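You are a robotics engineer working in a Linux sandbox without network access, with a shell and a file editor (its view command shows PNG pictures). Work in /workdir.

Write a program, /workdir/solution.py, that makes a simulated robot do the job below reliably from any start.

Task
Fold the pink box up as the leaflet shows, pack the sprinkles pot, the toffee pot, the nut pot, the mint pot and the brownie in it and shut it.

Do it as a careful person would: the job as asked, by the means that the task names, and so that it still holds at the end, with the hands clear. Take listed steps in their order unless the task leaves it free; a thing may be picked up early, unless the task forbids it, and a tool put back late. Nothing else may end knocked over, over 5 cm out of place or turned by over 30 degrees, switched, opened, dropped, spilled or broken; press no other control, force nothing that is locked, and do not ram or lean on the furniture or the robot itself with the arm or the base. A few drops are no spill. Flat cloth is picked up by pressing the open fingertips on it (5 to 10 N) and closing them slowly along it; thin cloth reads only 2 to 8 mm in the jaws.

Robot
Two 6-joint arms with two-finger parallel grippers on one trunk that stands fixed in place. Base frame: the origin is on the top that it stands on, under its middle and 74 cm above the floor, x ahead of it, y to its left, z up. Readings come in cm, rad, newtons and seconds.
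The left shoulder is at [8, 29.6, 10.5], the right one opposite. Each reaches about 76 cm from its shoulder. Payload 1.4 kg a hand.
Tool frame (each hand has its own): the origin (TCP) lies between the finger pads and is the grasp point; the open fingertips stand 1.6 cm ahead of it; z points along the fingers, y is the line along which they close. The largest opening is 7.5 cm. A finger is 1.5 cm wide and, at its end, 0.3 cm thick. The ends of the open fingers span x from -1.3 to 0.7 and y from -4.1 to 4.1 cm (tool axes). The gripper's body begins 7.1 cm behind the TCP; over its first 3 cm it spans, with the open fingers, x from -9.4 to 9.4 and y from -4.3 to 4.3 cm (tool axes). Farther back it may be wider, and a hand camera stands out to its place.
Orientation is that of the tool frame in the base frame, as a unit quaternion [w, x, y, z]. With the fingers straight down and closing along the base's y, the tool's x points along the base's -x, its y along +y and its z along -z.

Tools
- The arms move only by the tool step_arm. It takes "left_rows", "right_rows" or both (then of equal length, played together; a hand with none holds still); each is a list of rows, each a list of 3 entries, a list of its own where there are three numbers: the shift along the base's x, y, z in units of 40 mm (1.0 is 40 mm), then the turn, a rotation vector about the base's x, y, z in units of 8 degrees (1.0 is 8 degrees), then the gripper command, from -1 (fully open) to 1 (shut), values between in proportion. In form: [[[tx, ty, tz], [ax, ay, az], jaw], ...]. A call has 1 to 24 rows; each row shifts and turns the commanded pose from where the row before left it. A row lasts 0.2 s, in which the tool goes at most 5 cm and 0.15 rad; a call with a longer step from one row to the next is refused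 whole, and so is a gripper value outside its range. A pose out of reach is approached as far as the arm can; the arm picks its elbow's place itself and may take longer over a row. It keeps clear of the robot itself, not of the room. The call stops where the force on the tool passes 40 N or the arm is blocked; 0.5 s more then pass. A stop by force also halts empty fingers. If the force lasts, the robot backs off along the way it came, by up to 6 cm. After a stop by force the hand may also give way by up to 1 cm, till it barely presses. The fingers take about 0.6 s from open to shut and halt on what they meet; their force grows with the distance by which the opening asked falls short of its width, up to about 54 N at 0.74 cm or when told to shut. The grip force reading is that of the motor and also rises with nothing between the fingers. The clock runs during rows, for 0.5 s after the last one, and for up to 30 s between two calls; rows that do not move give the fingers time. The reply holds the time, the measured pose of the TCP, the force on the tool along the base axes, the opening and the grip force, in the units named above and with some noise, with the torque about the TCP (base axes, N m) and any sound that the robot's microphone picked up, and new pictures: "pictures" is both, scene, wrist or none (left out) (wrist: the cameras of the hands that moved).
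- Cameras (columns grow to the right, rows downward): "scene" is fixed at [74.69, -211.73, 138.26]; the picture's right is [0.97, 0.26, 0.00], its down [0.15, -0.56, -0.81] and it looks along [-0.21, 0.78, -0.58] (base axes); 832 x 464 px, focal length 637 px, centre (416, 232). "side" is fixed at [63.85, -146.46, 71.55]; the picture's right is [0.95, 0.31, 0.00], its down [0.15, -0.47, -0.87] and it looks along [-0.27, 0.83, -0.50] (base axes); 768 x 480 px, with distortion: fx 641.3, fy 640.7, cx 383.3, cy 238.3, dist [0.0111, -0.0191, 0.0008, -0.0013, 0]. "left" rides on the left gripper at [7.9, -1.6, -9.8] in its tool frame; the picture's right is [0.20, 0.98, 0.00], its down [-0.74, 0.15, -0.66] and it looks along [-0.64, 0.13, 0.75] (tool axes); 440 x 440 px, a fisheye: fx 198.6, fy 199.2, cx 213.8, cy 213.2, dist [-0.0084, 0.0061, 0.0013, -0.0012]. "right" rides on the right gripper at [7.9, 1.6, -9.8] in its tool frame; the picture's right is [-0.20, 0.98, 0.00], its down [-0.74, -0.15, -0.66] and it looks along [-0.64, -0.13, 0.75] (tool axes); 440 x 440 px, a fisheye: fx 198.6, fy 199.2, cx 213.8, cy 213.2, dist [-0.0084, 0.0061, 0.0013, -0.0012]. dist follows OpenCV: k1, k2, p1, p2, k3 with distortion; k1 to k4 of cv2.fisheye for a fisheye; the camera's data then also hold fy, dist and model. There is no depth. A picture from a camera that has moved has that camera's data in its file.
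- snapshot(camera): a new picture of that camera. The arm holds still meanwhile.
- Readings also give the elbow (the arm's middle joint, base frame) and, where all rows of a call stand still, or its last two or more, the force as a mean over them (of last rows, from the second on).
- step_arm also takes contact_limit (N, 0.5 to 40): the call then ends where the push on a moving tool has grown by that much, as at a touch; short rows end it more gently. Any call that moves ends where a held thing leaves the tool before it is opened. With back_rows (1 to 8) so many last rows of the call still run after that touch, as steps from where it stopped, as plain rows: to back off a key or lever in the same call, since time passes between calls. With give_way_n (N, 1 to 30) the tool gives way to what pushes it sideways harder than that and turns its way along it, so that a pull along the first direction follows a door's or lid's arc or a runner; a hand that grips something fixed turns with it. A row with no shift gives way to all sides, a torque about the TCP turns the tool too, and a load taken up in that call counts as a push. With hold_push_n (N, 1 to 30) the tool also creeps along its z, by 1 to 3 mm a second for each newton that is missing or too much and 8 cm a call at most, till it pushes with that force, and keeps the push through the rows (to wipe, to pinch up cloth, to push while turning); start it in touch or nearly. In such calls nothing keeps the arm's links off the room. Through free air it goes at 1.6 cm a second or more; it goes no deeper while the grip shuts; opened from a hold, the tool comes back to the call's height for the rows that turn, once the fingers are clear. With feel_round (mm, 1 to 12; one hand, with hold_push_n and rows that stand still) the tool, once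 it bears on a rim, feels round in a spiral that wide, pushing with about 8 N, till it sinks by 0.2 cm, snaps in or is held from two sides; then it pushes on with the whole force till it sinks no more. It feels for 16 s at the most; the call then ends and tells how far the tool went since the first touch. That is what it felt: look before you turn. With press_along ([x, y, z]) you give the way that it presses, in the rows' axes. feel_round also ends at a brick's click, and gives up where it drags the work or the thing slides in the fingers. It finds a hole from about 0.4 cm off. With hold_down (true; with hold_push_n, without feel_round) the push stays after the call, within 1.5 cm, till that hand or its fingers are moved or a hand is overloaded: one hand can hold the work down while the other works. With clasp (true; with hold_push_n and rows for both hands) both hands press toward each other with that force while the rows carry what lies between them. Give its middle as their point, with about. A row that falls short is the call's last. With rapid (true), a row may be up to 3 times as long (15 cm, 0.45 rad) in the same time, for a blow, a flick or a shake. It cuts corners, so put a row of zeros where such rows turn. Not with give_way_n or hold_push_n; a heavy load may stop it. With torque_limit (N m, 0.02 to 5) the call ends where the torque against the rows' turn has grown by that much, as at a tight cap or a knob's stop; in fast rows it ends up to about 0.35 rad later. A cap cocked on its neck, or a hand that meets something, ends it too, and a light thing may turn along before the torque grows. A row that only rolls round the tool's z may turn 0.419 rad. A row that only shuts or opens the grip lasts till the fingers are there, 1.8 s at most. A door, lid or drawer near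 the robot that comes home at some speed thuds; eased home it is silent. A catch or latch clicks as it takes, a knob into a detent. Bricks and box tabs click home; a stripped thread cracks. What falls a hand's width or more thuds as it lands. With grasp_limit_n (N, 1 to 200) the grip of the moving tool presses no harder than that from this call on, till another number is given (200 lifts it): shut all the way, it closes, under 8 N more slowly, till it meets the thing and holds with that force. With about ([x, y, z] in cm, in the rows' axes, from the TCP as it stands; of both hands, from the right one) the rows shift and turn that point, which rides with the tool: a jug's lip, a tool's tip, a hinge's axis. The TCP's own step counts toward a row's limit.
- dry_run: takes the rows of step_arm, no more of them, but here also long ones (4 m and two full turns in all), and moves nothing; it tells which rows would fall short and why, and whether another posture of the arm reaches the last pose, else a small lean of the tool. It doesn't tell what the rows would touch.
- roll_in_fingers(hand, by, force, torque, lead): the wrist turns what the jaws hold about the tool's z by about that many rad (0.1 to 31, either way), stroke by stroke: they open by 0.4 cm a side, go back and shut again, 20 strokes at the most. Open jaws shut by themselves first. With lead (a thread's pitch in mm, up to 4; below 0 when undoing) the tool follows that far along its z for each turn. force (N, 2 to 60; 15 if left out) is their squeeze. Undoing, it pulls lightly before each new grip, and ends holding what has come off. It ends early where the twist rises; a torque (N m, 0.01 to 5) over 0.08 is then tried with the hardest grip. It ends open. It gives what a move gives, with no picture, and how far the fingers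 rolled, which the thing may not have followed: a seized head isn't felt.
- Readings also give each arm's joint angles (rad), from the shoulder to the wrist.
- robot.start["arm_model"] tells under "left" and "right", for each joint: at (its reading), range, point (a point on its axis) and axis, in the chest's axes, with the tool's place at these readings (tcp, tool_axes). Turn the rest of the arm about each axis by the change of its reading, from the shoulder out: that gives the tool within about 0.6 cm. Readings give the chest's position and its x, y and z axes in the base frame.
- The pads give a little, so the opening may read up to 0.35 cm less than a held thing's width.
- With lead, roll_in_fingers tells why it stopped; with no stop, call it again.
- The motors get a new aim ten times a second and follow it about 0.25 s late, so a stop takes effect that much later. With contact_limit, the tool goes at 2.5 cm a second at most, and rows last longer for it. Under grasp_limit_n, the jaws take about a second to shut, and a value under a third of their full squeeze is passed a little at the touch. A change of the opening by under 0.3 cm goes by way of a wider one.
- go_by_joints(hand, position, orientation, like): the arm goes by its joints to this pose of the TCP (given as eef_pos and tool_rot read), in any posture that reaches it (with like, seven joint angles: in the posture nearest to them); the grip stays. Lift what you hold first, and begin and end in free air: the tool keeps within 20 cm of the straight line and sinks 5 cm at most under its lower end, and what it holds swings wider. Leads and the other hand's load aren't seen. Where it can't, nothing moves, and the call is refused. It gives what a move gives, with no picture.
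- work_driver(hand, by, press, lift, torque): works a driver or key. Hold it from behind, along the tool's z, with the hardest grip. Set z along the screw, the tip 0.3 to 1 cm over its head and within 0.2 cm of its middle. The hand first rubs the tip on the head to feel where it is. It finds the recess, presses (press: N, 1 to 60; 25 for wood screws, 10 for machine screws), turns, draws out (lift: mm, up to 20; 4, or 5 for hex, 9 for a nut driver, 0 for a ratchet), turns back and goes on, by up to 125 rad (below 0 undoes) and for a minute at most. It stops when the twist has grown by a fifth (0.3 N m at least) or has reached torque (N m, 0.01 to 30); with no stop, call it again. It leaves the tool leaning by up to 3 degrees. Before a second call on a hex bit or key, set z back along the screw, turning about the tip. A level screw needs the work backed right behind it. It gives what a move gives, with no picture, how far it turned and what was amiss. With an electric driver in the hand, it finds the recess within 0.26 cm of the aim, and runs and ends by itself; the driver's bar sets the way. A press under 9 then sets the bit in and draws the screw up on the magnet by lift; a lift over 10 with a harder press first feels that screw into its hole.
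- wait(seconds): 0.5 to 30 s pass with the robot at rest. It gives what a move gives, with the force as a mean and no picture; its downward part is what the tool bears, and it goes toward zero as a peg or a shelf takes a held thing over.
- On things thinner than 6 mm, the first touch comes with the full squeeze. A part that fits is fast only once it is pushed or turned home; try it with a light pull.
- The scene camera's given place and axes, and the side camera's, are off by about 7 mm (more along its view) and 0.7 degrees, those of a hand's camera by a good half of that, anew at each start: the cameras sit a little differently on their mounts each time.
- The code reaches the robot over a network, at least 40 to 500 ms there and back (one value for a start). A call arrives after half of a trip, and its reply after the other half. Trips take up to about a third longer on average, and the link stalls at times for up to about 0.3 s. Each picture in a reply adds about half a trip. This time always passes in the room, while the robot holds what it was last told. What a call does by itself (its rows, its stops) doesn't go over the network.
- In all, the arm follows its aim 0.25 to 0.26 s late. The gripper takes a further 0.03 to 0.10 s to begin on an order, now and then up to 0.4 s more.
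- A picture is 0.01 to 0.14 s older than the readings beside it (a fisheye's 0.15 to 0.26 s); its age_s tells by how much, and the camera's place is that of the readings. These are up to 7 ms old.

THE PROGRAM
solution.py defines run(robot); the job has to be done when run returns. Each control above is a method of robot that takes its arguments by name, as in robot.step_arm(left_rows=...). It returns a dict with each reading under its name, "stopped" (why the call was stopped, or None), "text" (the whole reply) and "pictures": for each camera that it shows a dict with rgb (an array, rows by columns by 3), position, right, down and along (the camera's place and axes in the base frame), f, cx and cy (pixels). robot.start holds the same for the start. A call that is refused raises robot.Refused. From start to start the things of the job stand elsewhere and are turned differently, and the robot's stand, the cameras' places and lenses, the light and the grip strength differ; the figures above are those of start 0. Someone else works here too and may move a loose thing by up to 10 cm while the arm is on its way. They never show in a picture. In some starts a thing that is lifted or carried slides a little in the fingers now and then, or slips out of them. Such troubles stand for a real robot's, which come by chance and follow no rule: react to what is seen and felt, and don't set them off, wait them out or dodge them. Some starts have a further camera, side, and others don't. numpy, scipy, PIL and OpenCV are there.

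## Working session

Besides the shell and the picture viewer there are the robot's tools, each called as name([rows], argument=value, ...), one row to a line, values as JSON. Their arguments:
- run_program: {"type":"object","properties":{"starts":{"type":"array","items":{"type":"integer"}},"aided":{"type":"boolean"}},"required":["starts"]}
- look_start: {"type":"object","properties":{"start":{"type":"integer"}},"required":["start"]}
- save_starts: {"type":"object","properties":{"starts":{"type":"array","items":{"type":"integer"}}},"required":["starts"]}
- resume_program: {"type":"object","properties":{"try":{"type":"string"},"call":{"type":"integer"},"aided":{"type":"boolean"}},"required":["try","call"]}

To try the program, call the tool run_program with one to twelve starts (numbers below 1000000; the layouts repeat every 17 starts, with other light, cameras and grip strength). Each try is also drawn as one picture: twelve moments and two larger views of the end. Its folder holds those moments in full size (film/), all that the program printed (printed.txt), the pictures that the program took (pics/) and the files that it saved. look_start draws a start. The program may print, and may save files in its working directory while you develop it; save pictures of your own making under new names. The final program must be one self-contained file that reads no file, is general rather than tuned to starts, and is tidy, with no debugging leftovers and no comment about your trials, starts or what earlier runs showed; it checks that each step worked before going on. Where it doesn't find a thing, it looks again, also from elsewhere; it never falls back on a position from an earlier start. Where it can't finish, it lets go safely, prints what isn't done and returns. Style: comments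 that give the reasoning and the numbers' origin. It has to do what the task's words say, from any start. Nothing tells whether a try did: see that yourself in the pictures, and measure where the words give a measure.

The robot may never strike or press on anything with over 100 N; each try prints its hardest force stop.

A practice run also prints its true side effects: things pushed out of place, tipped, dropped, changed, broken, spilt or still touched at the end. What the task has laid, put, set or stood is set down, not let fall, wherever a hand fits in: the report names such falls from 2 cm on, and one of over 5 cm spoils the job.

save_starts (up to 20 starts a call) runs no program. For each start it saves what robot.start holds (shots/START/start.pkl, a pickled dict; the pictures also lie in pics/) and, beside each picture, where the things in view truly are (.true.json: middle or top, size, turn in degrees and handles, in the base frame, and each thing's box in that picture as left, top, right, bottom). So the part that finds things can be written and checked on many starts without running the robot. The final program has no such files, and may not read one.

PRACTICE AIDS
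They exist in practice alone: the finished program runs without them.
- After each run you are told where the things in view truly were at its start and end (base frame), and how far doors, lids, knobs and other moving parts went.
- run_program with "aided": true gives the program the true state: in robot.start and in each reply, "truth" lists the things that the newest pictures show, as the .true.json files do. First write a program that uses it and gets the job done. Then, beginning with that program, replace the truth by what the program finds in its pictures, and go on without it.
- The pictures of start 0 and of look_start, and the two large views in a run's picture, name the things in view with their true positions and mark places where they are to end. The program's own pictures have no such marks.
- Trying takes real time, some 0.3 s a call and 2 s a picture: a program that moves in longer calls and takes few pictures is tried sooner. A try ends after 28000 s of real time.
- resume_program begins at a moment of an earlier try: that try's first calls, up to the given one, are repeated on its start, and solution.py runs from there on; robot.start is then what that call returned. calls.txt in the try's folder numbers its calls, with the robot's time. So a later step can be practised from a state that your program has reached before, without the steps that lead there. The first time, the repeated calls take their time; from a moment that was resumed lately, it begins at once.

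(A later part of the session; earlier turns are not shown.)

```bash
cd /workdir && cat src/00_head.py src/20_hand.py
```

```text
import math

import cv2
import numpy as np
from scipy.spatial import cKDTree
from scipy.spatial.transform import Rotation

X, Y, Z = np.eye(3)


class GiveUp(Exception):
    """A step cannot be done; the text says which."""


class Stopped(Exception):
    """A move has not got to its end."""


def unit(v):
    v = np.asarray(v, float)
    return v / np.linalg.norm(v)


def exp(v):
    """Rotation matrix of a rotation vector in radians."""
    return cv2.Rodrigues(np.asarray(v, float))[0]


def log(R):
    return Rotation.from_matrix(R).as_rotvec()


def rot(axis, degrees):
    return exp(unit(axis) * math.radians(degrees))


def frame(z, x):
    """Tool axes with the fingers along z and the camera as near to x as can be."""
    z = unit(z)
    x = unit(x - z * (x @ z))
    return np.stack([x, np.cross(z, x), z], 1)


def heading(degrees):
    return np.array([math.cos(math.radians(degrees)), math.sin(math.radians(degrees)), 0.0])


def bearing(v):
    return math.degrees(math.atan2(v[1], v[0]))


def wrap(degrees, period=360):
    return (degrees + period / 2) % period - period / 2


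# ---------------------------------------------------------------- the arm's geometry
# Lengths and ranges are those of robot.start["arm_model"] for the right arm.
# The left arm is its mirror image and is worked in a mirrored world.
SHOULDER = np.array([6.0, -30.0, 10.5])
UPPER_ARM, FOREARM, FOREARM_BEND, WRIST_LINK = 26.4, 25.224, 0.2402, 7.4
WRIST_TO_TCP = np.array([4.4, 0.0, 16.62])
JOINT_LOW = np.array([-2.583, -1.536, FOREARM_BEND + 0.2, -1.536, 0.035, -2.059])
JOINT_HIGH = np.array([3.019, 2.059, 3.054, 1.536, 3.107, 2.059])


def joints(p, R):
    """Joint angles for a tool pose, with each joint's axis and a point on it."""
    wrist = p - R @ WRIST_TO_TCP
    w = wrist - SHOULDER
    q1 = math.atan2(w[1], w[0])
    out, side = np.array([math.cos(q1), math.sin(q1), 0]), np.array([-math.sin(q1), math.cos(q1), 0])
    z = R[:, 2]
    pitch = math.atan2(z @ out, z[2]) % (2 * math.pi)
    link = math.sin(pitch) * out + math.cos(pitch) * Z
    u, v = (w - WRIST_LINK * link) @ out - 2, (w - WRIST_LINK * link)[2]
    cos_elbow = (u * u + v * v - UPPER_ARM ** 2 - FOREARM ** 2) / (2 * UPPER_ARM * FOREARM)
    elbow = math.acos(min(1, max(-1, cos_elbow)))
    q2 = math.atan2(u, v) - math.atan2(FOREARM * math.sin(elbow), UPPER_ARM + FOREARM * math.cos(elbow))
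    q3 = elbow + FOREARM_BEND
    x0 = math.cos(pitch) * out - math.sin(pitch) * Z
    y0 = np.cross(z, x0)
    q = np.array([q1, q2, q3, pitch - q2 - q3, math.acos(min(1, max(-1, z @ side))),
                  math.atan2(R[:, 0] @ y0, R[:, 0] @ x0)])
    p2 = SHOULDER + 2 * out
    p3 = p2 + UPPER_ARM * (math.sin(q2) * out + math.cos(q2) * Z)
    return q, np.array([Z, side, side, side, x0, z]), np.array([SHOULDER, p2, p3, wrist - WRIST_LINK * link, wrist, wrist])


def forward(q):
    """The tool pose for these joint angles."""
    out, side = heading(math.degrees(q[0])), heading(math.degrees(q[0]) + 90)
    def along(angle): return math.sin(angle) * out + math.cos(angle) * Z
    pitch = q[1] + q[2] + q[3]
    wrist = SHOULDER + 2 * out + UPPER_ARM * along(q[1]) + FOREARM * along(q[1] + q[2] - FOREARM_BEND) + WRIST_LINK * along(pitch)
    z = math.sin(q[4]) * along(pitch) + math.cos(q[4]) * side
    R = exp(q[5] * z) @ frame(z, along(pitch + math.pi / 2))
    return wrist + R @ WRIST_TO_TCP, R


def outward(p):
    """The level direction from the shoulder to this point."""
    return unit((p - SHOULDER) * [1, 1, 0])


def foot_room(p, R):
    """How far the hand's camera is from the axis of the arm's first joint."""
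    return math.hypot(*(p + R @ [7.9, 1.6, -9.8] - SHOULDER)[:2])


def margin(p, R):
    """How far (rad) the nearest joint is from its stop, or the hand's camera from the arm's own foot (15 cm count as 1)."""
    q = joints(p, R)[0]
    return min((q - JOINT_LOW).min(), (JOINT_HIGH - q).min(), (foot_room(p, R) - 9.5) / 15)


def spheres(p, R):
    """Balls (middle, radius) that cover the arm: upper arm, forearm, wrist link, wrist motor, hand, rail, camera, fingers."""
    _, axes, at = joints(p, R); wrist = at[4]
    rods = ((at[1], at[2], 3.8), (at[2], at[3], 3.8), (at[3], wrist - 4 * axes[4], 3.5), (wrist, wrist - 6 * axes[4], 3.5), (wrist, wrist + 8 * R[:, 2], 4),
            (p + R @ [-8, 0, -8.6], p + R @ [2, 0, -8.6], 3), (p + R @ [0, 0, -12], p + R @ [9, 1.6, -11], 2.5), (p + R @ [-2, 0, -7], p, 2.5))
    return np.array([(*(a + (b - a) * t), r) for a, b, r in rods for t in np.linspace(0, 1, 2 + int(np.linalg.norm(b - a) / 3))])


def within_reach(p, R):
    """This pose, or the one next to it that the joints' stops allow."""
    q = joints(p, R)[0]; allowed = np.clip(q, JOINT_LOW + 0.03, JOINT_HIGH - 0.03)
    return (p, R) if (q == allowed).all() else forward(allowed)


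def steps_to(a, b, cm, degrees):
    """Even steps from one pose (place, axes, gap) to another, none longer than given."""
    r = log(b[1] @ a[1].T); n = max(1, math.ceil(max(np.linalg.norm(b[0] - a[0]) / cm, math.degrees(np.linalg.norm(r)) / degrees) - 1e-6))
    return [(a[0] + (b[0] - a[0]) * t, exp(r * t) @ a[1], a[2] + (b[2] - a[2]) * t) for t in np.arange(1, n + 1) / n]


# N cm per rad, measured by pressing a fingertip on the table.
STIFFNESS = np.array([200.0, 300, 350, 18, 17, 8]) * 100


def loaded(p, R, force, point):
    """The pose to ask for, so that the soft joints stand at (p, R) while the tool presses with this force at this point."""
    _, axes, at = joints(p, R)
    give = np.cross(axes, point - at) @ force / STIFFNESS
    for j in range(5, -1, -1):
        H = exp(give[j] * axes[j])
        p, R = at[j] + H @ (p - at[j]), H @ R
    return p, R

# ---------------------------------------------------------------- one hand
TIP = 1.6
MIRROR = np.diag([1.0, -1.0, 1.0])
# State of the calibration: 6 joint offsets, 3 sags, camera mount (3 turns, 3 shifts), box x, y, yaw, its creases.
JOINTS, SAG, TURN, SHIFT, BOX, FOLDS = slice(0, 6), slice(6, 9), slice(9, 12), slice(12, 15), slice(15, 18), slice(18, None)
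STATE = 18 + len(CREASES)


# The hand's outermost points in tool axes: open fingertips, body, camera.
HULL = np.array([(x, y, z) for y in (-4.3, 4.3) for x, z in ((0, 1.7), (-9.4, -7.1), (-4, -7.1), (2, -7.1))] + [(10, y, -9) for y in (-1, 4)])
BODY = HULL[HULL[:, 2] < 0]
# More points on the hand, about 4 cm apart: between the fingers, on the body and round the wrist.
SKIN = np.vstack([HULL, [(x, y, z) for y in (-4.3, 0, 4.3) for x, z in ((0, 1.7), (-4, -3), (1, -3), (-9.4, -7.1), (-6, -7.1), (2, -7.1), (-9.4, -10))],
                  [(6, 1.6, -9)], [(x, y, z) for x in (-8.4, -4.4, -0.4) for y in (-4, 0, 4) for z in (-13, -16.6, -20)]])


def off_hand(P, p, R):
    """How far points are from the hand's body, wrist, camera and shut fingers."""
    q = (P - p) @ R; d = TIP - q[:, 2]
    blocks = (((-3.7, 0, -8.5), (5.7, 4.3, 1.7)), ((-4.4, 0, -15), (4, 4, 5)), ((8.5, 1.6, -10.5), (1.5, 1.5, 1.5)))
    fingers = np.max([0.84 * (-q[:, 0] - 0.7 - 0.65 * d), q[:, 0] - 1.4, np.abs(q[:, 1]) - 0.5 - 0.2 * d, -d, d - 8.7], 0)
    return np.min([fingers] + [(np.abs(q - middle) - half).max(1) for middle, half in blocks], 0)


def lowest(p, R):
    return p[2] + (HULL @ R[2]).min()


def table(s, n):
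    """A point so far along the table's edge, and away from it, from the robot's middle."""
    return np.array([s + n, n - s, 0]) / math.sqrt(2)


def hover(p, R, over):
    """This pose raised till the hand is so high over the table; tilted outward where the wrist's stop calls for it."""
    tried = []
    for tilt in range(0, 64, 4):
        Q = rot(np.cross(outward(p), Z), tilt) @ R
        q = p + Z * max(0, over - lowest(p, Q)); tried.append((margin(q, Q) - 0.001 * tilt, q, Q))
        if margin(q, Q) > 0.05: return q, Q
    return max(tried, key=lambda t: t[0])[1:]


def mirrored(name):
    return name[:-1] + {'L': 'R', 'R': 'L'}.get(name[-1], name[-1])


class Hand:
    """Moves one arm in true coordinates, and learns from the box how these differ from the readings."""
    def __init__(s, robot, name):
        s.robot, s.name = robot, name
        s.M = MIRROR if name == 'left' else np.eye(3)
        s.x = np.zeros(STATE); s.x[SAG] = np.radians([0.14, 0.27, 0.55])
        s.P = np.diag(np.r_[np.radians([1.0, 2, 2, 2.5, 2.5, 3]), np.radians([0.06, 0.12, 0.3]), np.radians([0.5] * 3), [0.4] * 3, 2, 2, 0.1, [0.002] * len(CREASES)] ** 2)
        s.read(robot.start); s.sync(); s.gap = s.opening; s.clicks = 0
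        # The leaflet's foot, its axes and half its width; until it is seen, all the room that it may take.
        s.leaflet = s.M @ table(35, 15), s.M @ rot(Z, -45), 30

    def read(s, reply):
        s.reply = reply; w, *v = reply[s.name + '_tool_rot']
        s.read_p = s.M @ np.array(reply[s.name + '_eef_pos'], float)
        s.read_R = s.M @ Rotation.from_quat([*v, w]).as_matrix() @ s.M
        s.force = s.M @ np.array(reply[s.name + '_wrist_force'], float)
        s.opening = reply[s.name + '_opening']; s.body = spheres(*s.pose())

    def picture(s, pic):
        if s.name == 'right': return pic
        pic = dict(pic, rgb=np.ascontiguousarray(pic['rgb'][:, ::-1]), cx=pic['rgb'].shape[1] - 1 - pic['cx'])
        for key, sign in (('position', 1), ('right', -1), ('down', 1), ('along', 1)): pic[key] = sign * MIRROR @ pic[key]
        if pic.get('model') == 'radial': pic['dist'] = np.array(pic['dist']) * [1, 1, 1, -1, 1]
        return pic

    @staticmethod
    def levers(p, R):
        _, axes, at = joints(p, R)
        masses = ((1.2, (at[1] + at[2]) / 2, 1), (1.0, (at[2] + at[3]) / 2, 2), (0.6, at[4], 3), (0.9, p - 12 * R[:, 2], 3))
        out = np.cross(axes[1], Z)
        return axes, at, np.array([sum(0.0981 * m * ((c - at[j]) @ out) for m, c, last in masses if j <= last) for j in (1, 2, 3)])

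    def bent(s, p, R, sign):
        """Reading -> truth (sign 1), truth -> reading (sign -1)."""
        axes, at, torque = s.levers(p, R); d = s.x[JOINTS].copy(); d[1:4] += s.x[SAG] * torque
        for j in range(5, -1, -1):
            H = exp(sign * d[j] * axes[j]); p, R = at[j] + H @ (p - at[j]), H @ R
        return p, R

    def pose(s): return s.bent(s.read_p, s.read_R, 1)

    def sync(s):
        s.cmd = s.read_p, s.read_R; s.bias = np.zeros(6)

    def off_leaflet(s, P):
        """How far points are from the leaflet, which is 27 cm high and leans back by 27 degrees."""
        foot, axes, half = s.leaflet; along, back, up = np.moveaxis((P - foot) @ axes, -1, 0)
        return np.max([np.abs(along) - half, up - 27, 0.45 * up - 0.89 * back], 0)

    def off_other(s, p, R):
        """How far this arm, at this pose, is from the other arm as it stands."""
        a, b = spheres(p, R), s.other.body
        return (np.linalg.norm(a[:, None, :3] - b[:, :3] @ MIRROR, axis=2) - a[:, 3:] - b[:, 3]).min()

    def aim(s): return s.bent(*s.cmd, 1)

    def move(s, way, speed=3.0, turn=7.0, rest=0, picture=False, trimmed=False, may_stop=False, **options):
        """Through the poses (place, axes, gap; None: as before) at cm and degrees a row. Returns why it stopped."""
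        last, steps = (*s.aim(), s.gap), [(*s.cmd, s.gap)]; asked = []
        if way and not trimmed: s.bias = np.zeros(6)
        for p, R, g in way:
            pose = last[0] if p is None else p + s.bias[:3], last[1] if R is None else exp(s.bias[3:]) @ R, last[2] if g is None else g
            # The robot refuses a row of over 5 cm or 8.6 degrees, and ends the call at one out of reach.
            for q, Q, gap in steps_to(last, pose, speed, turn):
                steps += steps_to(steps[-1], (*within_reach(*s.bent(q, Q, -1)), gap), 4.9, 8.5); asked.append((*s.bent(q, Q, -1), gap))
            last = pose
        steps = steps[1:] + steps[-1:] * rest
        CHECK(s, asked)
        while steps:
            part, steps, rows = steps[:24], steps[24:], []
            for p, R, g in part:
                turned = log(s.M @ R @ s.cmd[1].T @ s.M)
                # The jaws make a change of under 0.3 cm by way of a wider opening, which would let go.
                if abs(g - s.gap) < 0.33 and 0 < g < 7.4: g = s.gap
                rows.append([(s.M @ (p - s.cmd[0]) / 4).tolist(), (np.degrees(turned) / 8).tolist(), float(np.clip(1 - g / 3.75, -1, 1))])
                s.cmd, s.gap = (p, R), g
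            s.read(s.robot.step_arm(**{s.name + '_rows': rows}, pictures='wrist' if picture and not steps else 'none', **options))
            s.clicks += s.reply['text'].count('click')
            why = s.reply['stopped'] or ('out of reach' if 'out of reach' in s.reply['text'] else None)
            if why:
                s.sync(); break
        if way or why: SHOW(s)
        if why and not may_stop: raise Stopped(why)
        return why

    def go(s, p=None, R=None, gap=None, **options): return s.move([(p, R, gap)], **options)

    def note_lag(s):
        q, Q = s.pose(); a, A = s.aim(); s.bias = np.r_[a - q, log(A @ Q.T)]

    def trim(s, p, R, **options):
        """In free air: take out what the joints' friction left of the way."""
        s.note_lag()
        return s.go(p, R, rest=1, trimmed=True, **options)

    def press(s, way, **options):
        """A move against card that is not gripped: the robot may take its sliding for a lost load, and stop."""
        bias = s.bias
        for pose in way:
            for last in (False, False, True):
                s.bias = bias; why = s.go(*pose, trimmed=True, may_stop=not last, **options)
                if not why: break
                if 'left the tool' not in why: raise Stopped(why)

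    def track(s, way, most=26.0, **options):
        """Push something that gives: each step asks for as much more as the soft arm fell short at the last one."""
        for pose in way:
            s.note_lag(); s.press([pose], **{'speed': 2.0, 'turn': 8.0, **options}); TIPS(s, pose)
            if np.linalg.norm(s.force) > most: raise Stopped('the card does not give')

    def settle(s, p, R, gap=None, within=0.13, **options):
        why = s.go(p, R, gap, **options)
        for _ in range(3):
            if why or np.linalg.norm(s.pose()[0] - p) < within: break
            why = s.trim(p, R)
        return why

    def descend(s, p, R, heights, gap=None):
        """Down to this pose in stages. The joints' friction then acts one way only, and each stage makes up for the last one's error."""
        s.go(p + heights[0] * Z, R, gap, speed=2)
        for z in heights[1:]: s.note_lag(); s.go(p + z * Z, R, speed=1.5, trimmed=True)

    def travel(s, p, R, gap=None, over=9.0, clear=3.0, **options):
        """Up, across by the joints (which keeps them off their stops), and down to this pose."""
        card = s.card(); card = card[card[:, 2] > 1.5]
        def high(q, Q):
            """Also so far clear over any card within 4 cm of the hand."""
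            q, Q = hover(q, Q, over); P = q + SKIN @ Q.T
            lack = (card[:, 2] + clear - P[:, 2:]) * (np.linalg.norm(P[:, None, :2] - card[:, :2], axis=2) < 4)
            return hover(q, Q, lowest(q, Q) + lack.max(initial=0))
        a, b = high(*s.pose()), high(p, R)
        qa, qb = joints(*a)[0], joints(*b)[0]
        n = max(1, math.ceil(np.abs((qb - qa) * [1.4, 1, 1, 1, 1, 1]).max() / 0.13))
        across = [high(*forward(qa + (qb - qa) * t)) for t in np.arange(1, n + 1) / n]
        across = [(q + outward(q) * max(0, 10.5 - foot_room(q, Q)), Q) for q, Q in across]
        for q, Q in across[:-1]:
            while s.off_leaflet(q + HULL @ Q.T).min() < 4 and foot_room(q, Q) > 12: q -= outward(q)
        return s.move([(*a, None)] + [(*q, gap) for q in across] + [(p, R, gap)], **{'speed': 4.0, 'turn': 8.0, **options})

    def withdraw(s, back, up=0.0, gap=None, **options):
        """Back along the fingers, and up."""
        p, R = s.pose(); p1 = p - back * R[:, 2]
        return s.move([(*hover(q, R, -9), gap) for q in (p1, p1 + up / 2 * Z, p1 + up * Z)[back == 0:3 if up else 1]], **options)

    def draw_in(s, toward=None):
        """Fold the arm to 25 cm from its shoulder, where it can swing past the leaflet; then swing it to this bearing."""
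        turns = [joints(*s.pose())[0][0]] + ([] if toward is None else [math.radians(toward)])
        poses = [forward([b, -0.37, 1.94, 1.07, math.pi / 2, 0]) for b in turns]; over = 9
        def room(p, R): return s.off_leaflet(p + HULL @ R.T).min()
        while room(*hover(*poses[0], over)) < 3: over += 2
        for pose in poses: s.travel(*hover(*pose, over), 7.5, over=over, grasp_limit_n=200)

    # ---- the box frame
    def box(s): return np.array([*s.x[BOX][:2], 0.0]), rot(Z, math.degrees(s.x[BOX][2]))

    def at(s, *q):
        c, B = s.box(); return c + B @ np.array(q, float).ravel()

    def dir(s, *v): return s.box()[1] @ np.array(v, float).ravel()

    def on(s, panel, p, R, box=None, **angles):
        """Where a pose given on the flat blank gets to with this panel, for the box's present or given place."""
        Rs, ts = placements({**s.angles, **angles}); k = NAMES.index(panel); c, B = box or s.box()
        return c + B @ (Rs[k] @ np.array(p, float) + ts[k]), B @ Rs[k] @ R

    def card(s, names=NAMES, **angles):
        c, B = s.box(); return c + card_points({**s.angles, **angles}, names) @ B.T

    def off_card(s):
        """A function that tells how far points are from the card as it stands now."""
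        card = s.card(); tree = cKDTree(card[card[:, 2] > 1].tolist() + [[0, 0, -99]]); return lambda P: tree.query(P)[0] - CARD / 2

    def put(s, box):
        s.x[BOX] = *box[0][:2], math.radians(bearing(box[1][:, 0]))

    @property
    def angles(s): return dict(zip(CREASES, np.degrees(s.x[FOLDS])))

    def expect(s, spread=8.0, **angles):
        """These creases have been bent to about these angles."""
        for name, a in angles.items():
            i = 18 + CREASES.index(name); s.x[i] = math.radians(a)
            s.P[i, :] = s.P[:, i] = 0; s.P[i, i] = math.radians(spread) ** 2

    def hear(s, other):
        """Take over what the other hand knows of the box; in the mirrored world left and right change places."""
        s.x[BOX] = other.x[BOX] * [1, -1, -1] + [0, 0, math.pi]
        s.P[BOX, :] = s.P[:, BOX] = 0; s.loosen(1.5, 2.5)
        s.leaflet = MIRROR @ other.leaflet[0], MIRROR @ other.leaflet[1], other.leaflet[2]
        s.expect(1.5, **{mirrored(n): a for n, a in other.angles.items()})

    def loosen(s, cm, degrees):
        s.P[BOX, BOX] += np.diag([cm, cm, math.radians(degrees)]) ** 2

    # ---- seeing
    def view(s, fresh=True):
        if fresh: s.move([], rest=1, picture=True)
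        pic = s.picture(s.reply['pictures'][s.name]); told = Camera(pic)
        v = View(pic); v.opening = s.opening; v.read_pose = s.read_p, s.read_R
        v.mount = s.read_R.T @ (told.p - s.read_p), s.read_R.T @ told.R
        s.place(v)
        v.block(hand_outline(s.opening, v, v.tool_R, v.tool_p))
        return v

    def place(s, v):
        v.tool_p, v.tool_R = s.bent(*v.read_pose, 1)
        v.p, v.R = v.tool_p + v.tool_R @ (v.mount[0] + s.x[SHIFT]), v.tool_R @ exp(s.x[TURN]) @ v.mount[1]

    def learn_mount(s, views):
        """The fingertips' place in the picture tells how the camera sits on its mount."""
        for side in (-1, 1):
            for _ in range(2):
                found = []
                for v in views:
                    tip = APEX * [1, side, 1] + [0, side * v.opening / 2, 0]
                    def pixel(x): return v.lens((tip - v.mount[0] - x[SHIFT]) @ exp(x[TURN]) @ v.mount[1])
                    a = find_apex(v, pixel(s.x))
                    if a is not None: found.append(a - pixel(s.x))
            if not found: continue
            H = np.stack([(pixel(s.x + 1e-4 * e) - pixel(s.x)) / 1e-4 for e in np.eye(STATE)], 1)
            K = s.P @ H.T @ np.linalg.inv(H @ s.P @ H.T + 0.7 ** 2 * np.eye(2))
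            s.x = s.x + K @ np.median(found, 0); s.P = s.P - K @ H @ s.P

    def fit(s, v):
        """Lay the box on this picture, and learn from it. The box stands on the table and the hand is free."""
        s.place(v); c, B = s.box(); axes, at, torque = s.levers(v.tool_p, v.tool_R)
        H = np.zeros((6, STATE)); H[:, JOINTS] = np.vstack([axes.T, np.cross(axes, v.p - at).T])
        H[:, SAG] = H[:, 1:4] * torque; H[:3, TURN] = H[3:, SHIFT] = v.tool_R
        H[3:5, 15:17] = -np.eye(2); H[:, 17] = -np.r_[Z, np.cross(Z, v.p - c)]
        H = np.vstack([B.T @ H[:3], B.T @ H[3:], np.eye(STATE)[FOLDS]])
        # What the model leaves out acts mostly as play in the wrist.
        play = H[:, 3:6] * math.radians(0.2)
        C = H @ s.P @ H.T + play @ play.T + np.diag([math.radians(0.1) ** 2] * 3 + [0.06 ** 2] * 3 + [math.radians(0.2) ** 2] * len(CREASES))
        f = fit_card(v, B.T @ v.R, B.T @ (v.p - c), C, s.angles, (30, 22, 14, 8, 5, 3, 2.5))
        if f is None: return None
        K = s.P @ H.T @ np.linalg.inv(C)
        s.x = s.x + K @ f['x']; s.P = s.P - K @ (C - f['cov']) @ K.T; s.P = (s.P + s.P.T) / 2
        return f

    def study(s, views, moved=(1.0, 2.0), **unsure):
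        """Fit the views after something has moved. unsure: crease -> angles that it may have, the likeliest first."""
        s.loosen(*moved); x, P = s.x.copy(), s.P.copy()
        def attempt(guess):
            s.x, s.P = x.copy(), P.copy(); s.expect(**guess)
            fits = [s.fit(v) for v in views]
            return sum(f['score'] for f in fits if f), guess, s.x, s.P, fits
        top = attempt({name: guesses[0] for name, guesses in unsure.items()})
        for name, guesses in unsure.items():
            for a in guesses[1:]:
                other = attempt({**top[1], name: a})
                # A guess that merely hides the panel gets no marks against it, and must not win by that.
                i = 18 + CREASES.index(name)
                if other[0] > top[0] + 4 and s.P[i, i] < math.radians(4) ** 2: top = other
        _, _, s.x, s.P, fits = top
        FIT(s, views, fits, unsure)
        return fits
```

```bash
cd /workdir && cat src/30_fold.py
```

```text
# ---------------------------------------------------------------- looking at the box
def place(s, n, yaw):
    return table(s, n), rot(Z, yaw)


def between(a, b, n=6):
    turn = wrap(bearing(b[1][:, 0]) - bearing(a[1][:, 0]))
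    return [(a[0] + (b[0] - a[0]) * t, rot(Z, turn * t) @ a[1]) for t in np.arange(1, n + 1) / n]


def upright(p, tilt=0.0, roll=0.0):
    """Fingers down and tilted outward, camera toward the shoulder."""
    return rot(np.cross(outward(p), Z), tilt) @ frame(-Z, -outward(p)) @ rot(Z, roll)


def glance(h, x, y, z, roll=0.0, over=8.0):
    """A picture with the fingers over this point of the box."""
    p = h.at(x, y, z); h.travel(*hover(p, upright(p, 0 if roll else 12, roll), 0), 7.5, over=over, grasp_limit_n=200)
    return h.view()


def agreement(fits):
    """How much of the outline that should show against the table does show."""
    return sum(f['hit'][f['plain']].sum() for f in fits if f) / max(60, sum(f['plain'].sum() for f in fits if f))


def look(h, y, z=11.0, moved=(1.0, 2.0), **unsure):
    """Look at the box from its left and from its right: one view alone leaves a wall's angle open."""
    h.expect(**{name: guesses[0] for name, guesses in unsure.items()})
    for _ in range(3):
        first = math.copysign(70, joints(*h.pose())[0][5])
        views = [glance(h, 0, y, z, roll) for roll in (first, -first)]; x, P = h.x.copy(), h.P.copy()
        if agreement(h.study(views, moved, **unsure)) > 0.45: return
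        # The box is not where it was left: search the pink in these pictures and the scene camera's.
        h.x, h.P = x.copy(), P.copy(); tried = []
        scene = View(h.picture(h.robot.snapshot(camera='scene')['pictures']['scene']))
        for box in pink_places(views + [scene], h.angles, h.box(), 21, 100):
            h.x, h.P = x.copy(), P.copy(); h.put(box); fits = h.study(views, (1.5, 4), **unsure)
            tried.append((agreement(fits), h.box()) if agreement(fits) > 0.4 else (0, box))
        h.x, h.P = x, P; h.put(max(tried, key=lambda t: t[0])[1]); moved = (1.5, 4); print('   SEARCHED', [t[0] for t in tried])
    raise GiveUp('the box is not to be seen')


def room(h, poses, enough=0.3):
    """How far these poses keep the joints from their stops (rad), and the hand from the table, the leaflet and the other arm (10 cm count as 1)."""
    least = min(enough, *[min(margin(p, R), (p[2] + (BODY @ R[2]).min() - 0.7) / 5, (h.off_leaflet(p + HULL @ R.T).min() - 1) / 10) for p, R, *_ in poses])
    return least if least < 0 else min(least, *[(h.off_other(p, R) - 1.5) / 10 for p, R, *_ in poses[::max(1, len(poses) // 5)]])


def best(h, plans, avoid=None):
    """Of several lists of poses, the index of the one that leaves the most room, also to these points; of equal ones, the first."""
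    def spared(plan): return 1 if avoid is None else min(off_hand(avoid, p, R).min() for p, R, *_ in plan) / 8
    rooms = [min(room(h, plan), spared(plan)) - 0.05 * i / len(plans) for i, plan in enumerate(plans)]; print('plan', where(), int(np.argmax(rooms)), round(max(rooms), 2))
    return int(np.argmax(rooms))


# ---------------------------------------------------------------- side walls
REACH = 1.7
WALLS = place(48, -8, 66)


def pinch_ear(h, side):
    """One finger holds the side wall down, the other takes the ear's end and tilts it up."""
    name = 'earF' + 'LR'[side > 0]; angle = h.angles[name]; top = 44 - angle
    o, u = h.at(side * 10.8, -8.8, 0), h.dir(-Y); axis = np.cross(u, Z)
    def pose(cam, pitch, at, z, lean, gap, press=0.0):
        R = rot(axis, lean) @ rot(-u * np.sign(cam @ axis), pitch) @ frame(-Z, cam)
        tip = o + at * u + Z * (z + 0.45 * abs(R[2, 0]) + max(0, 0.3 * math.sin(math.radians(lean))))
        return loaded(tip + gap / 2 * rot(axis, lean) @ u - REACH * R[:, 2], R, -press * Z, tip)
    ways = [(h.dir(c * X), pitch) for pitch in (0, 8, -8, 16, -16) for c in (-side, side)]
    way = ways[best(h, [[pose(*w, -1, 4, -3, 7.4), pose(*w, -1, 0, top, 6)] for w in ways])]
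    p, R = pose(*way, -1, 1.3 + 5 * math.sin(math.radians(angle)), -3, 7.45)
    h.travel(p + 1.5 * Z, R, 7.45, over=7); h.settle(p, R)
    h.go(*pose(*way, -1, 0, -3, 7.45), speed=0.5, trimmed=True)
    h.go(*pose(*way, -1.2, 0, -3, 1 + 5.92 * math.cos(math.radians(angle))), 0, rest=2, grasp_limit_n=11, trimmed=True)
    gap = min(h.opening, 7)
    h.move([(*pose(*way, -1 + 0.6 * t, 0.35, top * t, gap - 0.8 * t, 12), 0) for t in (0.2, 0.4, 0.6, 0.8, 1)], turn=8, trimmed=True)
    p, R = h.pose(); h.go(p - 0.5 * R[:, 2] + 0.3 * Z, R, 7.5, grasp_limit_n=200)
    h.go(p - 3 * R[:, 2] + 3 * Z)
    h.study([glance(h, side * 6, -9, 9, over=6)], **{name: (20, 5, 35)})
    return h.angles[name]


def lift_side(h, side, to=None):
    """Clamp the raised ear across its two edges: it is a lever for the side wall, and a handle for the blank."""
    wall, ear = 'side' + 'LR'[side > 0], 'earF' + 'LR'[side > 0]; to = to or h.box()
    p = (side * 11.33, -8.8 - 3.5 * math.cos(math.radians(h.angles[ear])), 2.2)
    grips = [rot(-X, pitch) @ frame(-Z, Y) for pitch in (8, 14, 2, 20)]
    R = grips[best(h, [[h.on(wall, p, R), h.on(wall, p, R, to, **{wall: 62})] for R in grips])]
    q, Q = h.on(wall, p, R)
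    h.travel(q + 3 * Z, Q, 6.5, over=7); h.settle(q + 0.4 * Z, Q, within=0.2)
    h.go(q, Q, trimmed=True); h.go(None, None, 0, rest=2, grasp_limit_n=40, trimmed=True)
    if np.linalg.norm(to[0] - h.box()[0]) > 0.1:
        h.move([(*h.on(wall, p, R, b), 0) for b in between(h.box(), to)], speed=1.5, turn=4, trimmed=True); h.put(to)
    h.move([(*h.on(wall, p, R, **{wall: a}), 0) for a in (10, 20, 30, 40, 50, 62, 50, 40, 30)], turn=6, trimmed=True)
    h.go(None, None, 6.5, grasp_limit_n=200, trimmed=True)
    q, Q = h.pose(); h.go(q - 5 * Q[:, 2])
    look(h, -4, 9, **{wall: (26, 10), ear: (h.angles[ear],)})


WIDTH = {'side': 5.15, 'wing': 4.35, 'flap': 4.2}


def astride(name, along, pitch, cam, wall, hand, gap, depth=2.1):
    """A pose on the flat parent panel: the jaws lie astride this panel's free edge, turned about its crease by `hand`,
    and the outer pad's tip touches the panel, which is turned by `wall`, so deep below that edge."""
    at, axis = axis_of(name); out = np.cross(Z, axis)
    R = rot(axis, hand) @ frame(rot(Z, pitch) @ -out, cam * axis)
    tip = at + along * axis + rot(axis, wall) @ ((WIDTH[name[:4]] - depth) * out - CARD / 2 * Z)
    return tip + rot(axis, hand) @ Z * gap / 2 - REACH * R[:, 2], R


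# The hand's lean and gap while the outer finger goes over the crease to the one that presses on the card.
FLATTEN = ((10, 6.8), (20, 6.1), (30, 5.4), (32, 4.7), (32, 4.0), (32, 3.2), (29, 2.4), (21, 1.9), (10, 1.5))


def flatten(h, name, spots, steps=len(FLATTEN)):
    """Fold an upright panel flat on its parent: one finger holds that down, just beyond the panel's sweep."""
    at, axis = axis_of(name); out = np.cross(Z, axis); width = WIDTH[name[:4]]; c, B = h.box()
    anchor = min(width + 0.8, 7.0 - width * math.cos(math.radians(h.angles[name])))
    def pose(along, pitch, cam, lean, gap, z=0.0, press=0.0):
        R = rot(axis, lean) @ rot(out, pitch) @ frame(-Z, cam * axis)
        tip = at + along * axis - anchor * out + Z * (CARD / 2 + z + 0.45 * abs(R[2, 0]) + 0.3 * math.sin(math.radians(lean)))
        p = tip + gap / 2 * rot(axis, lean) @ out - REACH * R[:, 2]
        return (*loaded(c + B @ p, B @ R, -press * B @ (Z + 0.1 * out), c + B @ tip), gap)
    grips = [(np.array([*spot, 0]) @ axis, pitch, cam) for spot in spots for pitch in (0, 10, -10, 20, -20) for cam in (1, -1)]
    grip = grips[best(h, [[pose(*g, 0, 7.5, 6)] + [pose(*g, *w) for w in FLATTEN] for g in grips])]
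    h.travel(*pose(*grip, 0, 7.5, 9), grasp_limit_n=25); h.settle(*pose(*grip, 0, 7.5, 0.8), within=0.2, speed=2)
    h.go(*pose(*grip, 0, 7.5, 0, 16), rest=1, trimmed=True)
    for w in FLATTEN[:steps]:
        h.go(*pose(*grip, *w, 0, 20), turn=8, trimmed=True)
        if w[1] < 4.1: PEEK(h)
    h.move([pose(*grip, *w, 0, 16) for w in FLATTEN[steps - 2::-1]] + [pose(*grip, 0, 7.5, 0, 8), pose(*grip, 0, 7.5, 9)], turn=8, trimmed=True)


def fold_side(h, side):
    """Clamp the half-raised side wall and fold it flat on the base, since it springs back by about 75 degrees."""
    wall, ear = 'side' + 'LR'[side > 0], 'earF' + 'LR'[side > 0]
    up = [(a, a, CARD) for a in np.linspace(45, 153, 11)]
    def pose(grip, *where, **more): return h.on('base', *astride(wall, *grip, *where, **more))
    grips = [(side * 3.2, side * pitch, -side) for pitch in (15, 22, 30, 38)]
    grip = grips[best(h, [[pose(g, *w) for w in up] for g in grips])]
    # The lower finger goes in just under the wall's edge.
    q, Q = pose(grip, 45, 45, CARD); normal = h.dir(-side, 0, 1) / math.sqrt(2); gap = 4.0
    edge = h.on(wall, (side * 13.8, 0, 0), Q)[0]
    start = q + normal * ((edge - q) @ normal - 0.5 + gap / 2) + 0.4 * Q[:, 2]
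    h.travel(start - 4 * Q[:, 2], Q, gap, over=7); h.settle(start - 3 * Q[:, 2], Q, within=0.2)
    h.go(start, Q, speed=1.5, trimmed=True)
    h.move([(start + (q - start) / 2, Q, 2.0), (q, Q, 0)], speed=0.5, rest=2, grasp_limit_n=40, trimmed=True)
    h.move([(*pose(grip, *w), 0) for w in up + up[-2:3:-1]], turn=6, trimmed=True)
    h.go(None, None, 3, grasp_limit_n=200, trimmed=True)
    q, Q = h.pose(); h.go(q - 5 * Q[:, 2])
    look(h, -2, **{wall: (80, 50, 25), ear: (-2, 15), 'earB' + ear[-1]: (-2,)})


def tipped(box, hinge, degrees):
    """The box's pose when it is turned about the crease at this y, which stays on the table."""
    c, B = box; at = c + B @ [0, hinge, 0]; H = rot(B[:, 0], degrees)
    return at + H @ (c - at), H @ B


def carry(h, *stations, spots=(0, -5, 5), depth=2.6):
    """Hold the box by a side wall and take it through these poses, each a list of small steps."""
    plans = []
    for side in (-1, 1):
        wall = 'side' + 'LR'[side > 0]
        for y in spots:
            for pitch in (10, 25, 18, -5, -20):
                for cam in (Y, -Y):
                    p, R = (side * (13.8 + REACH - depth), y, CARD / 2), frame(rot(Z, side * pitch) @ (-side * X), cam)
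                    plans.append([h.on(wall, p, R, b) for b in [h.box()] + sum(stations, [])])
    (q, Q), *way = plans[best(h, plans)]
    h.travel(q - (depth + 1) * Q[:, 2], Q, 3.5, grasp_limit_n=200); h.go(q, Q, speed=1.5)
    h.go(None, None, 0, rest=2, grasp_limit_n=200)
    for steps in stations:
        h.move([(*w, 0) for w in way[:len(steps)]], speed=1.5, turn=4, rest=1); way = way[len(steps):]
    h.put(stations[-1][-1])
    h.go(None, None, 3)
    q, Q = h.pose(); h.go(q - (depth + 2.4) * Q[:, 2])


# ---------------------------------------------------------------- the second hand
def call_helper(g, h, x, y):
    """Bring the other hand over this point of the box, and let it see the box for itself."""
    h.draw_in(-50); g.hear(h); g.draw_in(bearing(g.at(-x, y, 0) - SHOULDER))
    views = [g.view()]
    for back, z in ((8, 14), (2, 10.5)):
        p = g.at(-x, y, z); p -= back * outward(p)
        g.travel(*hover(p, upright(p, 20), 0), over=7); views.append(g.view())
    g.learn_mount(views); g.study(views, (0, 0))


def hold_down(g, h, x, y, force=14, tilt=36, roll=0):
    """The other hand presses on this point of the card, so that the box stays where it is."""
    call_helper(g, h, x, y)
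    tip = g.at(-x, y, CARD)
    R = upright(tip, tilt, roll); p = tip - min(FINGERS[:4] @ R.T, key=lambda q: q[2])
    g.move([(p + 6.5 * Z, R, 0), (p + 2.5 * Z, R, 0)], speed=2, grasp_limit_n=200); g.note_lag()
    g.go(p, R, speed=0.7, trimmed=True); g.go(*loaded(p, R, -force * Z, tip), speed=0.7, turn=2, rest=2, trimmed=True)


def let_go(g):
    p, R = g.pose(); g.go(p + 0.5 * Z, R, speed=1.0, turn=3); g.go(p + 7 * Z, R); g.draw_in()


# ---------------------------------------------------------------- ears
EARS = place(54, -1, 45)
# The edges of the shut fingers in tool axes, from the tip 5 cm up, as the hand's camera shows them.
FINGERS = np.array([(x, side * (0.3 + 0.2 * d), 1.6 - d) for d in np.arange(0, 5.1, 0.25)
                    for x in (-0.7 - 0.65 * d, 0.7 + 0.08 * d) for side in (-1, 1)])


def touch(point, push, R, depth):
    """The TCP's place when the shut fingers, reaching so far below this point of an upright card's
    top edge, touch it from behind; and the slope of the side that touches."""
    rim = (FINGERS - TIP * Z) @ R.T
    near = (rim[rim[:, 2] < depth] @ push).max()
    return point - depth * Z - near * push - TIP * R[:, 2], (near - (rim[:4] @ push).max()) / depth


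def fold_ear(h, side, end, peak):
    """Push the ear round with the shut fingers, far past square."""
    ear = 'ear' + 'FB'[end > 0] + 'LR'[side > 0]; start = h.angles[ear]
    def path(tilt, roll, swing):
        way, slopes = [], []
        for a in (start - 16, *np.linspace(start, peak, 12)):
            point, A = h.on(ear, (side * 13.5, end * 13.1, 0), np.eye(3), **{ear: a})
            R = upright(point, tilt, roll + side * end * swing * (a - peak / 2))
            p, slope = touch(point, unit(A[:, 2] * [1, 1, 0]), R, 2.4)
            way.append((p, R)); slopes.append(slope)
        return room(h, [(way[0][0] + 3.5 * Z, way[0][1])] + way, 0.2) - 0.2 * np.mean(slopes[4:]) - 0.0005 * abs(tilt), way
    _, way = max((path(tilt, roll, swing) for tilt in (-10, 0, 10, 20, 30) for roll in (-80, -40, 0, 40, 80) for swing in (-0.4, 0, 0.4)), key=lambda w: w[0])
    p, R = way[0]
    h.travel(p + 3.5 * Z, R, 0, grasp_limit_n=200)
    h.move([(*q, 0) for q in way], speed=1.5, rest=1); PEEK(h); h.trim(*way[-1], speed=1); PEEK(h)
    h.move([(*q, 0) for q in way[-2:5:-1]] + [(*hover(*way[6], 7), 0)], speed=2)
    look(h, end * 2 - 4, **{ear: (0.55 * peak, 30, 0), 'side' + ear[-1]: (h.angles['side' + ear[-1]],)})


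# ---------------------------------------------------------------- the front wall
FRONT = place(33, 0, 43)


def across(h, y, z, gap, lean, push=(0.0, 0.0), pitch=22):
    """Jaws along the box, with the tip of the leading pad at this place and pushing so hard (y, z)."""
    R = h.box()[1] @ rot(X, lean) @ rot(-Y, pitch) @ frame(-Z, -X); tip = h.at(0.3, y, z + 0.17)
    ahead = h.dir(rot(X, lean) @ Y)
    return (*loaded(tip - gap / 2 * ahead - REACH * R[:, 2], R, h.dir(0, *push), tip), gap)


def on_front(panel, y, z, front, top=0.0, inner=0.0):
    """Where this point of the flat blank's middle line gets to, and the normal of the panel's outside."""
    Rs, ts = placements(dict(front=front, top=top, inner=inner)); k = NAMES.index(panel)
    return Rs[k] @ [0, y, z] + ts[k], -Rs[k][:, 2]


def square_side(h, side, y=-6.0):
    """Push a side wall upright and let it come back slowly: the crease's friction then keeps it as steep as it can rest."""
    wall = 'side' + 'LR'[side > 0]
    def path(tilt, roll):
        way, slopes = [], []
        for a in np.linspace(52, 104, 7):
            point, _ = h.on(wall, (side * 13.8, y, 0), np.eye(3), **{wall: a}); R = upright(point, tilt, roll)
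            p, slope = touch(point, h.dir(-side * X), R, 1.4)
            way.append((p, R, 0)); slopes.append(slope)
        return room(h, [(way[0][0] + 3.5 * Z, way[0][1])] + way, 0.2) - 0.2 * np.mean(slopes) - 0.0005 * abs(tilt), way
    _, way = max((path(tilt, roll) for tilt in (-30, -20, -10, 0, 10, 20) for roll in range(-100, 101, 20)), key=lambda w: w[0])
    p, R, _ = way[0]
    h.travel(p + 3.5 * Z, R, 0, grasp_limit_n=200)
    h.move(way, speed=1.5, rest=1); PEEK(h)
    h.move(way[-2:1:-1], speed=0.2); PEEK(h)
    h.withdraw(0, 5)


class SideHold:
    """The other hand holds its near side wall and presses it on the table; its readings tell if the box slides."""
    def __init__(s, g, y=3.5):
        s.g, s.y, s.p = g, y, (-(13.8 + REACH - 2.8), y, CARD / 2)
        grips = [frame(rot(Z, -pitch) @ X, cam) for pitch in (20, 25, 30, 35) for cam in (Y, -Y)]
        s.R = grips[best(g, [[g.on('sideL', s.p, R), g.on('sideL', s.p, R, sideL=90)] for R in grips])]
        q, Q = g.on('sideL', s.p, s.R)
        g.travel(q - 4 * Q[:, 2], Q, 4.0, grasp_limit_n=200); g.go(q, Q, speed=1.5); g.note_lag()
        g.go(q, Q, 0, rest=2, trimmed=True); s.stand(g.angles['sideL'])

    def stand(s, degrees, force=24):
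        g = s.g; way = [g.on('sideL', s.p, s.R, sideL=a) for a in np.linspace(g.angles['sideL'], degrees, 4)[1:]]
        g.move([(*loaded(*w, -force * Z, g.at(-8.65, s.y, 0)), 0) for w in way], speed=1.0, turn=4, rest=1, trimmed=True)
        g.expect(2, sideL=degrees)

    def crease(s, h):
        """The point of the wall's crease under the jaws, and the crease's bearing, as the first hand sees them."""
        s.g.read(h.reply); p, R = s.g.pose(); R = R @ s.R.T
        return MIRROR @ (p + R @ [-8.65 - s.p[0], 0, 0]), bearing(MIRROR @ R[:, 1])

    def tie(s, h): s.tied = h.box(), s.crease(h)

    def follow(s, h):
        ((c, B), (p0, a0)), (p, a) = s.tied, s.crease(h); H = rot(Z, a - a0)
        h.put((p + H @ (c - p0), H @ B)); print('      follow', B.T @ (h.box()[0] - c), round(a - a0, 1))


def roll_front(h, hold):
    """Push the front wall up against the side that the other hand holds, press the inner wall over the ears, and squeeze the two together."""
    gap = 4.1
    def under(front, lean, gap, more=0.0):
        edge, _ = on_front('inner', -19.8, 0, front); ahead, down = rot(X, lean) @ Y, rot(X, lean) @ -Z
        depth = min(1.5, (edge[2] - 0.55 - gap * ahead[2]) / -down[2])
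        tip = edge + depth * down - (0.3 + 0.2 * depth) * ahead + more * Y
        return across(h, tip[1], tip[2], gap, lean)
    def on_inner(bend):
        top = min(0.85 * bend, 85)
        return on_front('inner', np.interp(bend, (40, 90, 180), (-18.3, -18.7, -18.4)), 0, 90.5, top, bend - top)[0]
    def over(ahead, down):
        lean = max(3, 18 - ahead / 5)
        return across(h, on_inner(ahead)[1] - 0.3 * np.clip((100 - ahead) / 20, 0, 1), on_inner(down)[2], gap if ahead < 60 else 5.2, lean)
    def bent():
        p, R = h.pose(); c, B = h.box(); tip = B.T @ (p + REACH * R[:, 2] - c) + (h.opening / 2 + 0.3) * Y
        return math.degrees(math.atan2(tip[1] + 9.15, tip[2] - 5.5))
    def step(pose): h.track([pose], most=36); hold.follow(h)
    def bend_to(goal):
        for _ in range(14):
            bend = max(0, bent()); print('      bend', round(bend)); PEEK(h)
            if bend > goal: return
            step(over(bend + 18, bend + np.interp(bend, (30, 80), (4, 14))))
        raise Stopped('the inner wall does not go over')
    hold.tie(h); start = h.angles['front']; p, R, _ = under(start, 24, 0, -1.5)
    h.travel(p + 0.3 * Z, R, 0, over=9)
    for front, lean, opening in ((start, 24, 0), (start / 2 + 23, 23, 0), (46, 22, 0), (58, 20, gap), (72, 20, gap)): step(under(front, lean, opening))
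    PEEK(h); hold.stand(95); h.read(hold.g.reply); hold.follow(h); PEEK(h)
    step(under(82, 20, gap)); step(over(0, 0)); bend_to(84)
    # The fold has pushed the free side's ear into the tray, where it would wedge the wall. Rocking lets it slide back.
    for _ in range(3):
        bias = h.bias; h.press([over(72, 72)], speed=0.6); h.bias = bias; h.press([over(96, 96)], speed=0.6)
    bend_to(97)
    g = hold.g; p, R = g.pose(); g.go(p, R, speed=1, turn=3); g.go(None, None, 2.5); PEEK(h)
    for bend in (112, 126, 140):
        tip = on_inner(bend); h.track([across(h, tip[1], tip[2], tip[1] + 9.45, 0)], most=38, grasp_limit_n=40); PEEK(h)
    for _ in range(3):
        for z in (2.0, 1.5): h.track([across(h, -6.7, z, 2.7, 0)], most=38, grasp_limit_n=200)
        # The tabs ride over the base to their slots and lift the fold as they do, so the hand must not bear down.
        p, R = h.pose(); h.go(p, R, rest=1); h.press([(None, None, 0)], rest=4); PEEK(h)
        if h.opening < 1.25: break
    else: raise Stopped('the tabs do not reach their slots')
    # The jaws have drawn the wall's middle, at y = -8.81, between them.
    p, R = h.pose(); c, B = h.box(); h.put((c + B[:, 1] * ((p - c) @ B[:, 1] + 8.81), B))
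    h.go(None, None, 4); h.withdraw(0, 6); PEEK(h)


def seat_tabs(h):
    """Press on the fold's inner crease till both tabs are heard to click into their slots."""
    for y, force in ((-8.5, 24), (-8.3, 28), (-8.7, 28), (-8.1, 30), (-8.5, 32), (-8.9, 30)):
        if h.clicks >= 2: break
        h.settle(*across(h, y, 6.2, 0, 0), within=0.1, speed=1.5); h.go(*across(h, y, 5.3, 0, 0), speed=0.5, trimmed=True)
        h.press([across(h, y, 5.45, 0, 0, (0, -force))], speed=0.5, turn=2, rest=2); PEEK(h)
        h.go(*across(h, y, 5.6, 0, 0), speed=0.5, turn=2, trimmed=True); h.withdraw(0, 2)
    return h.clicks >= 2
```

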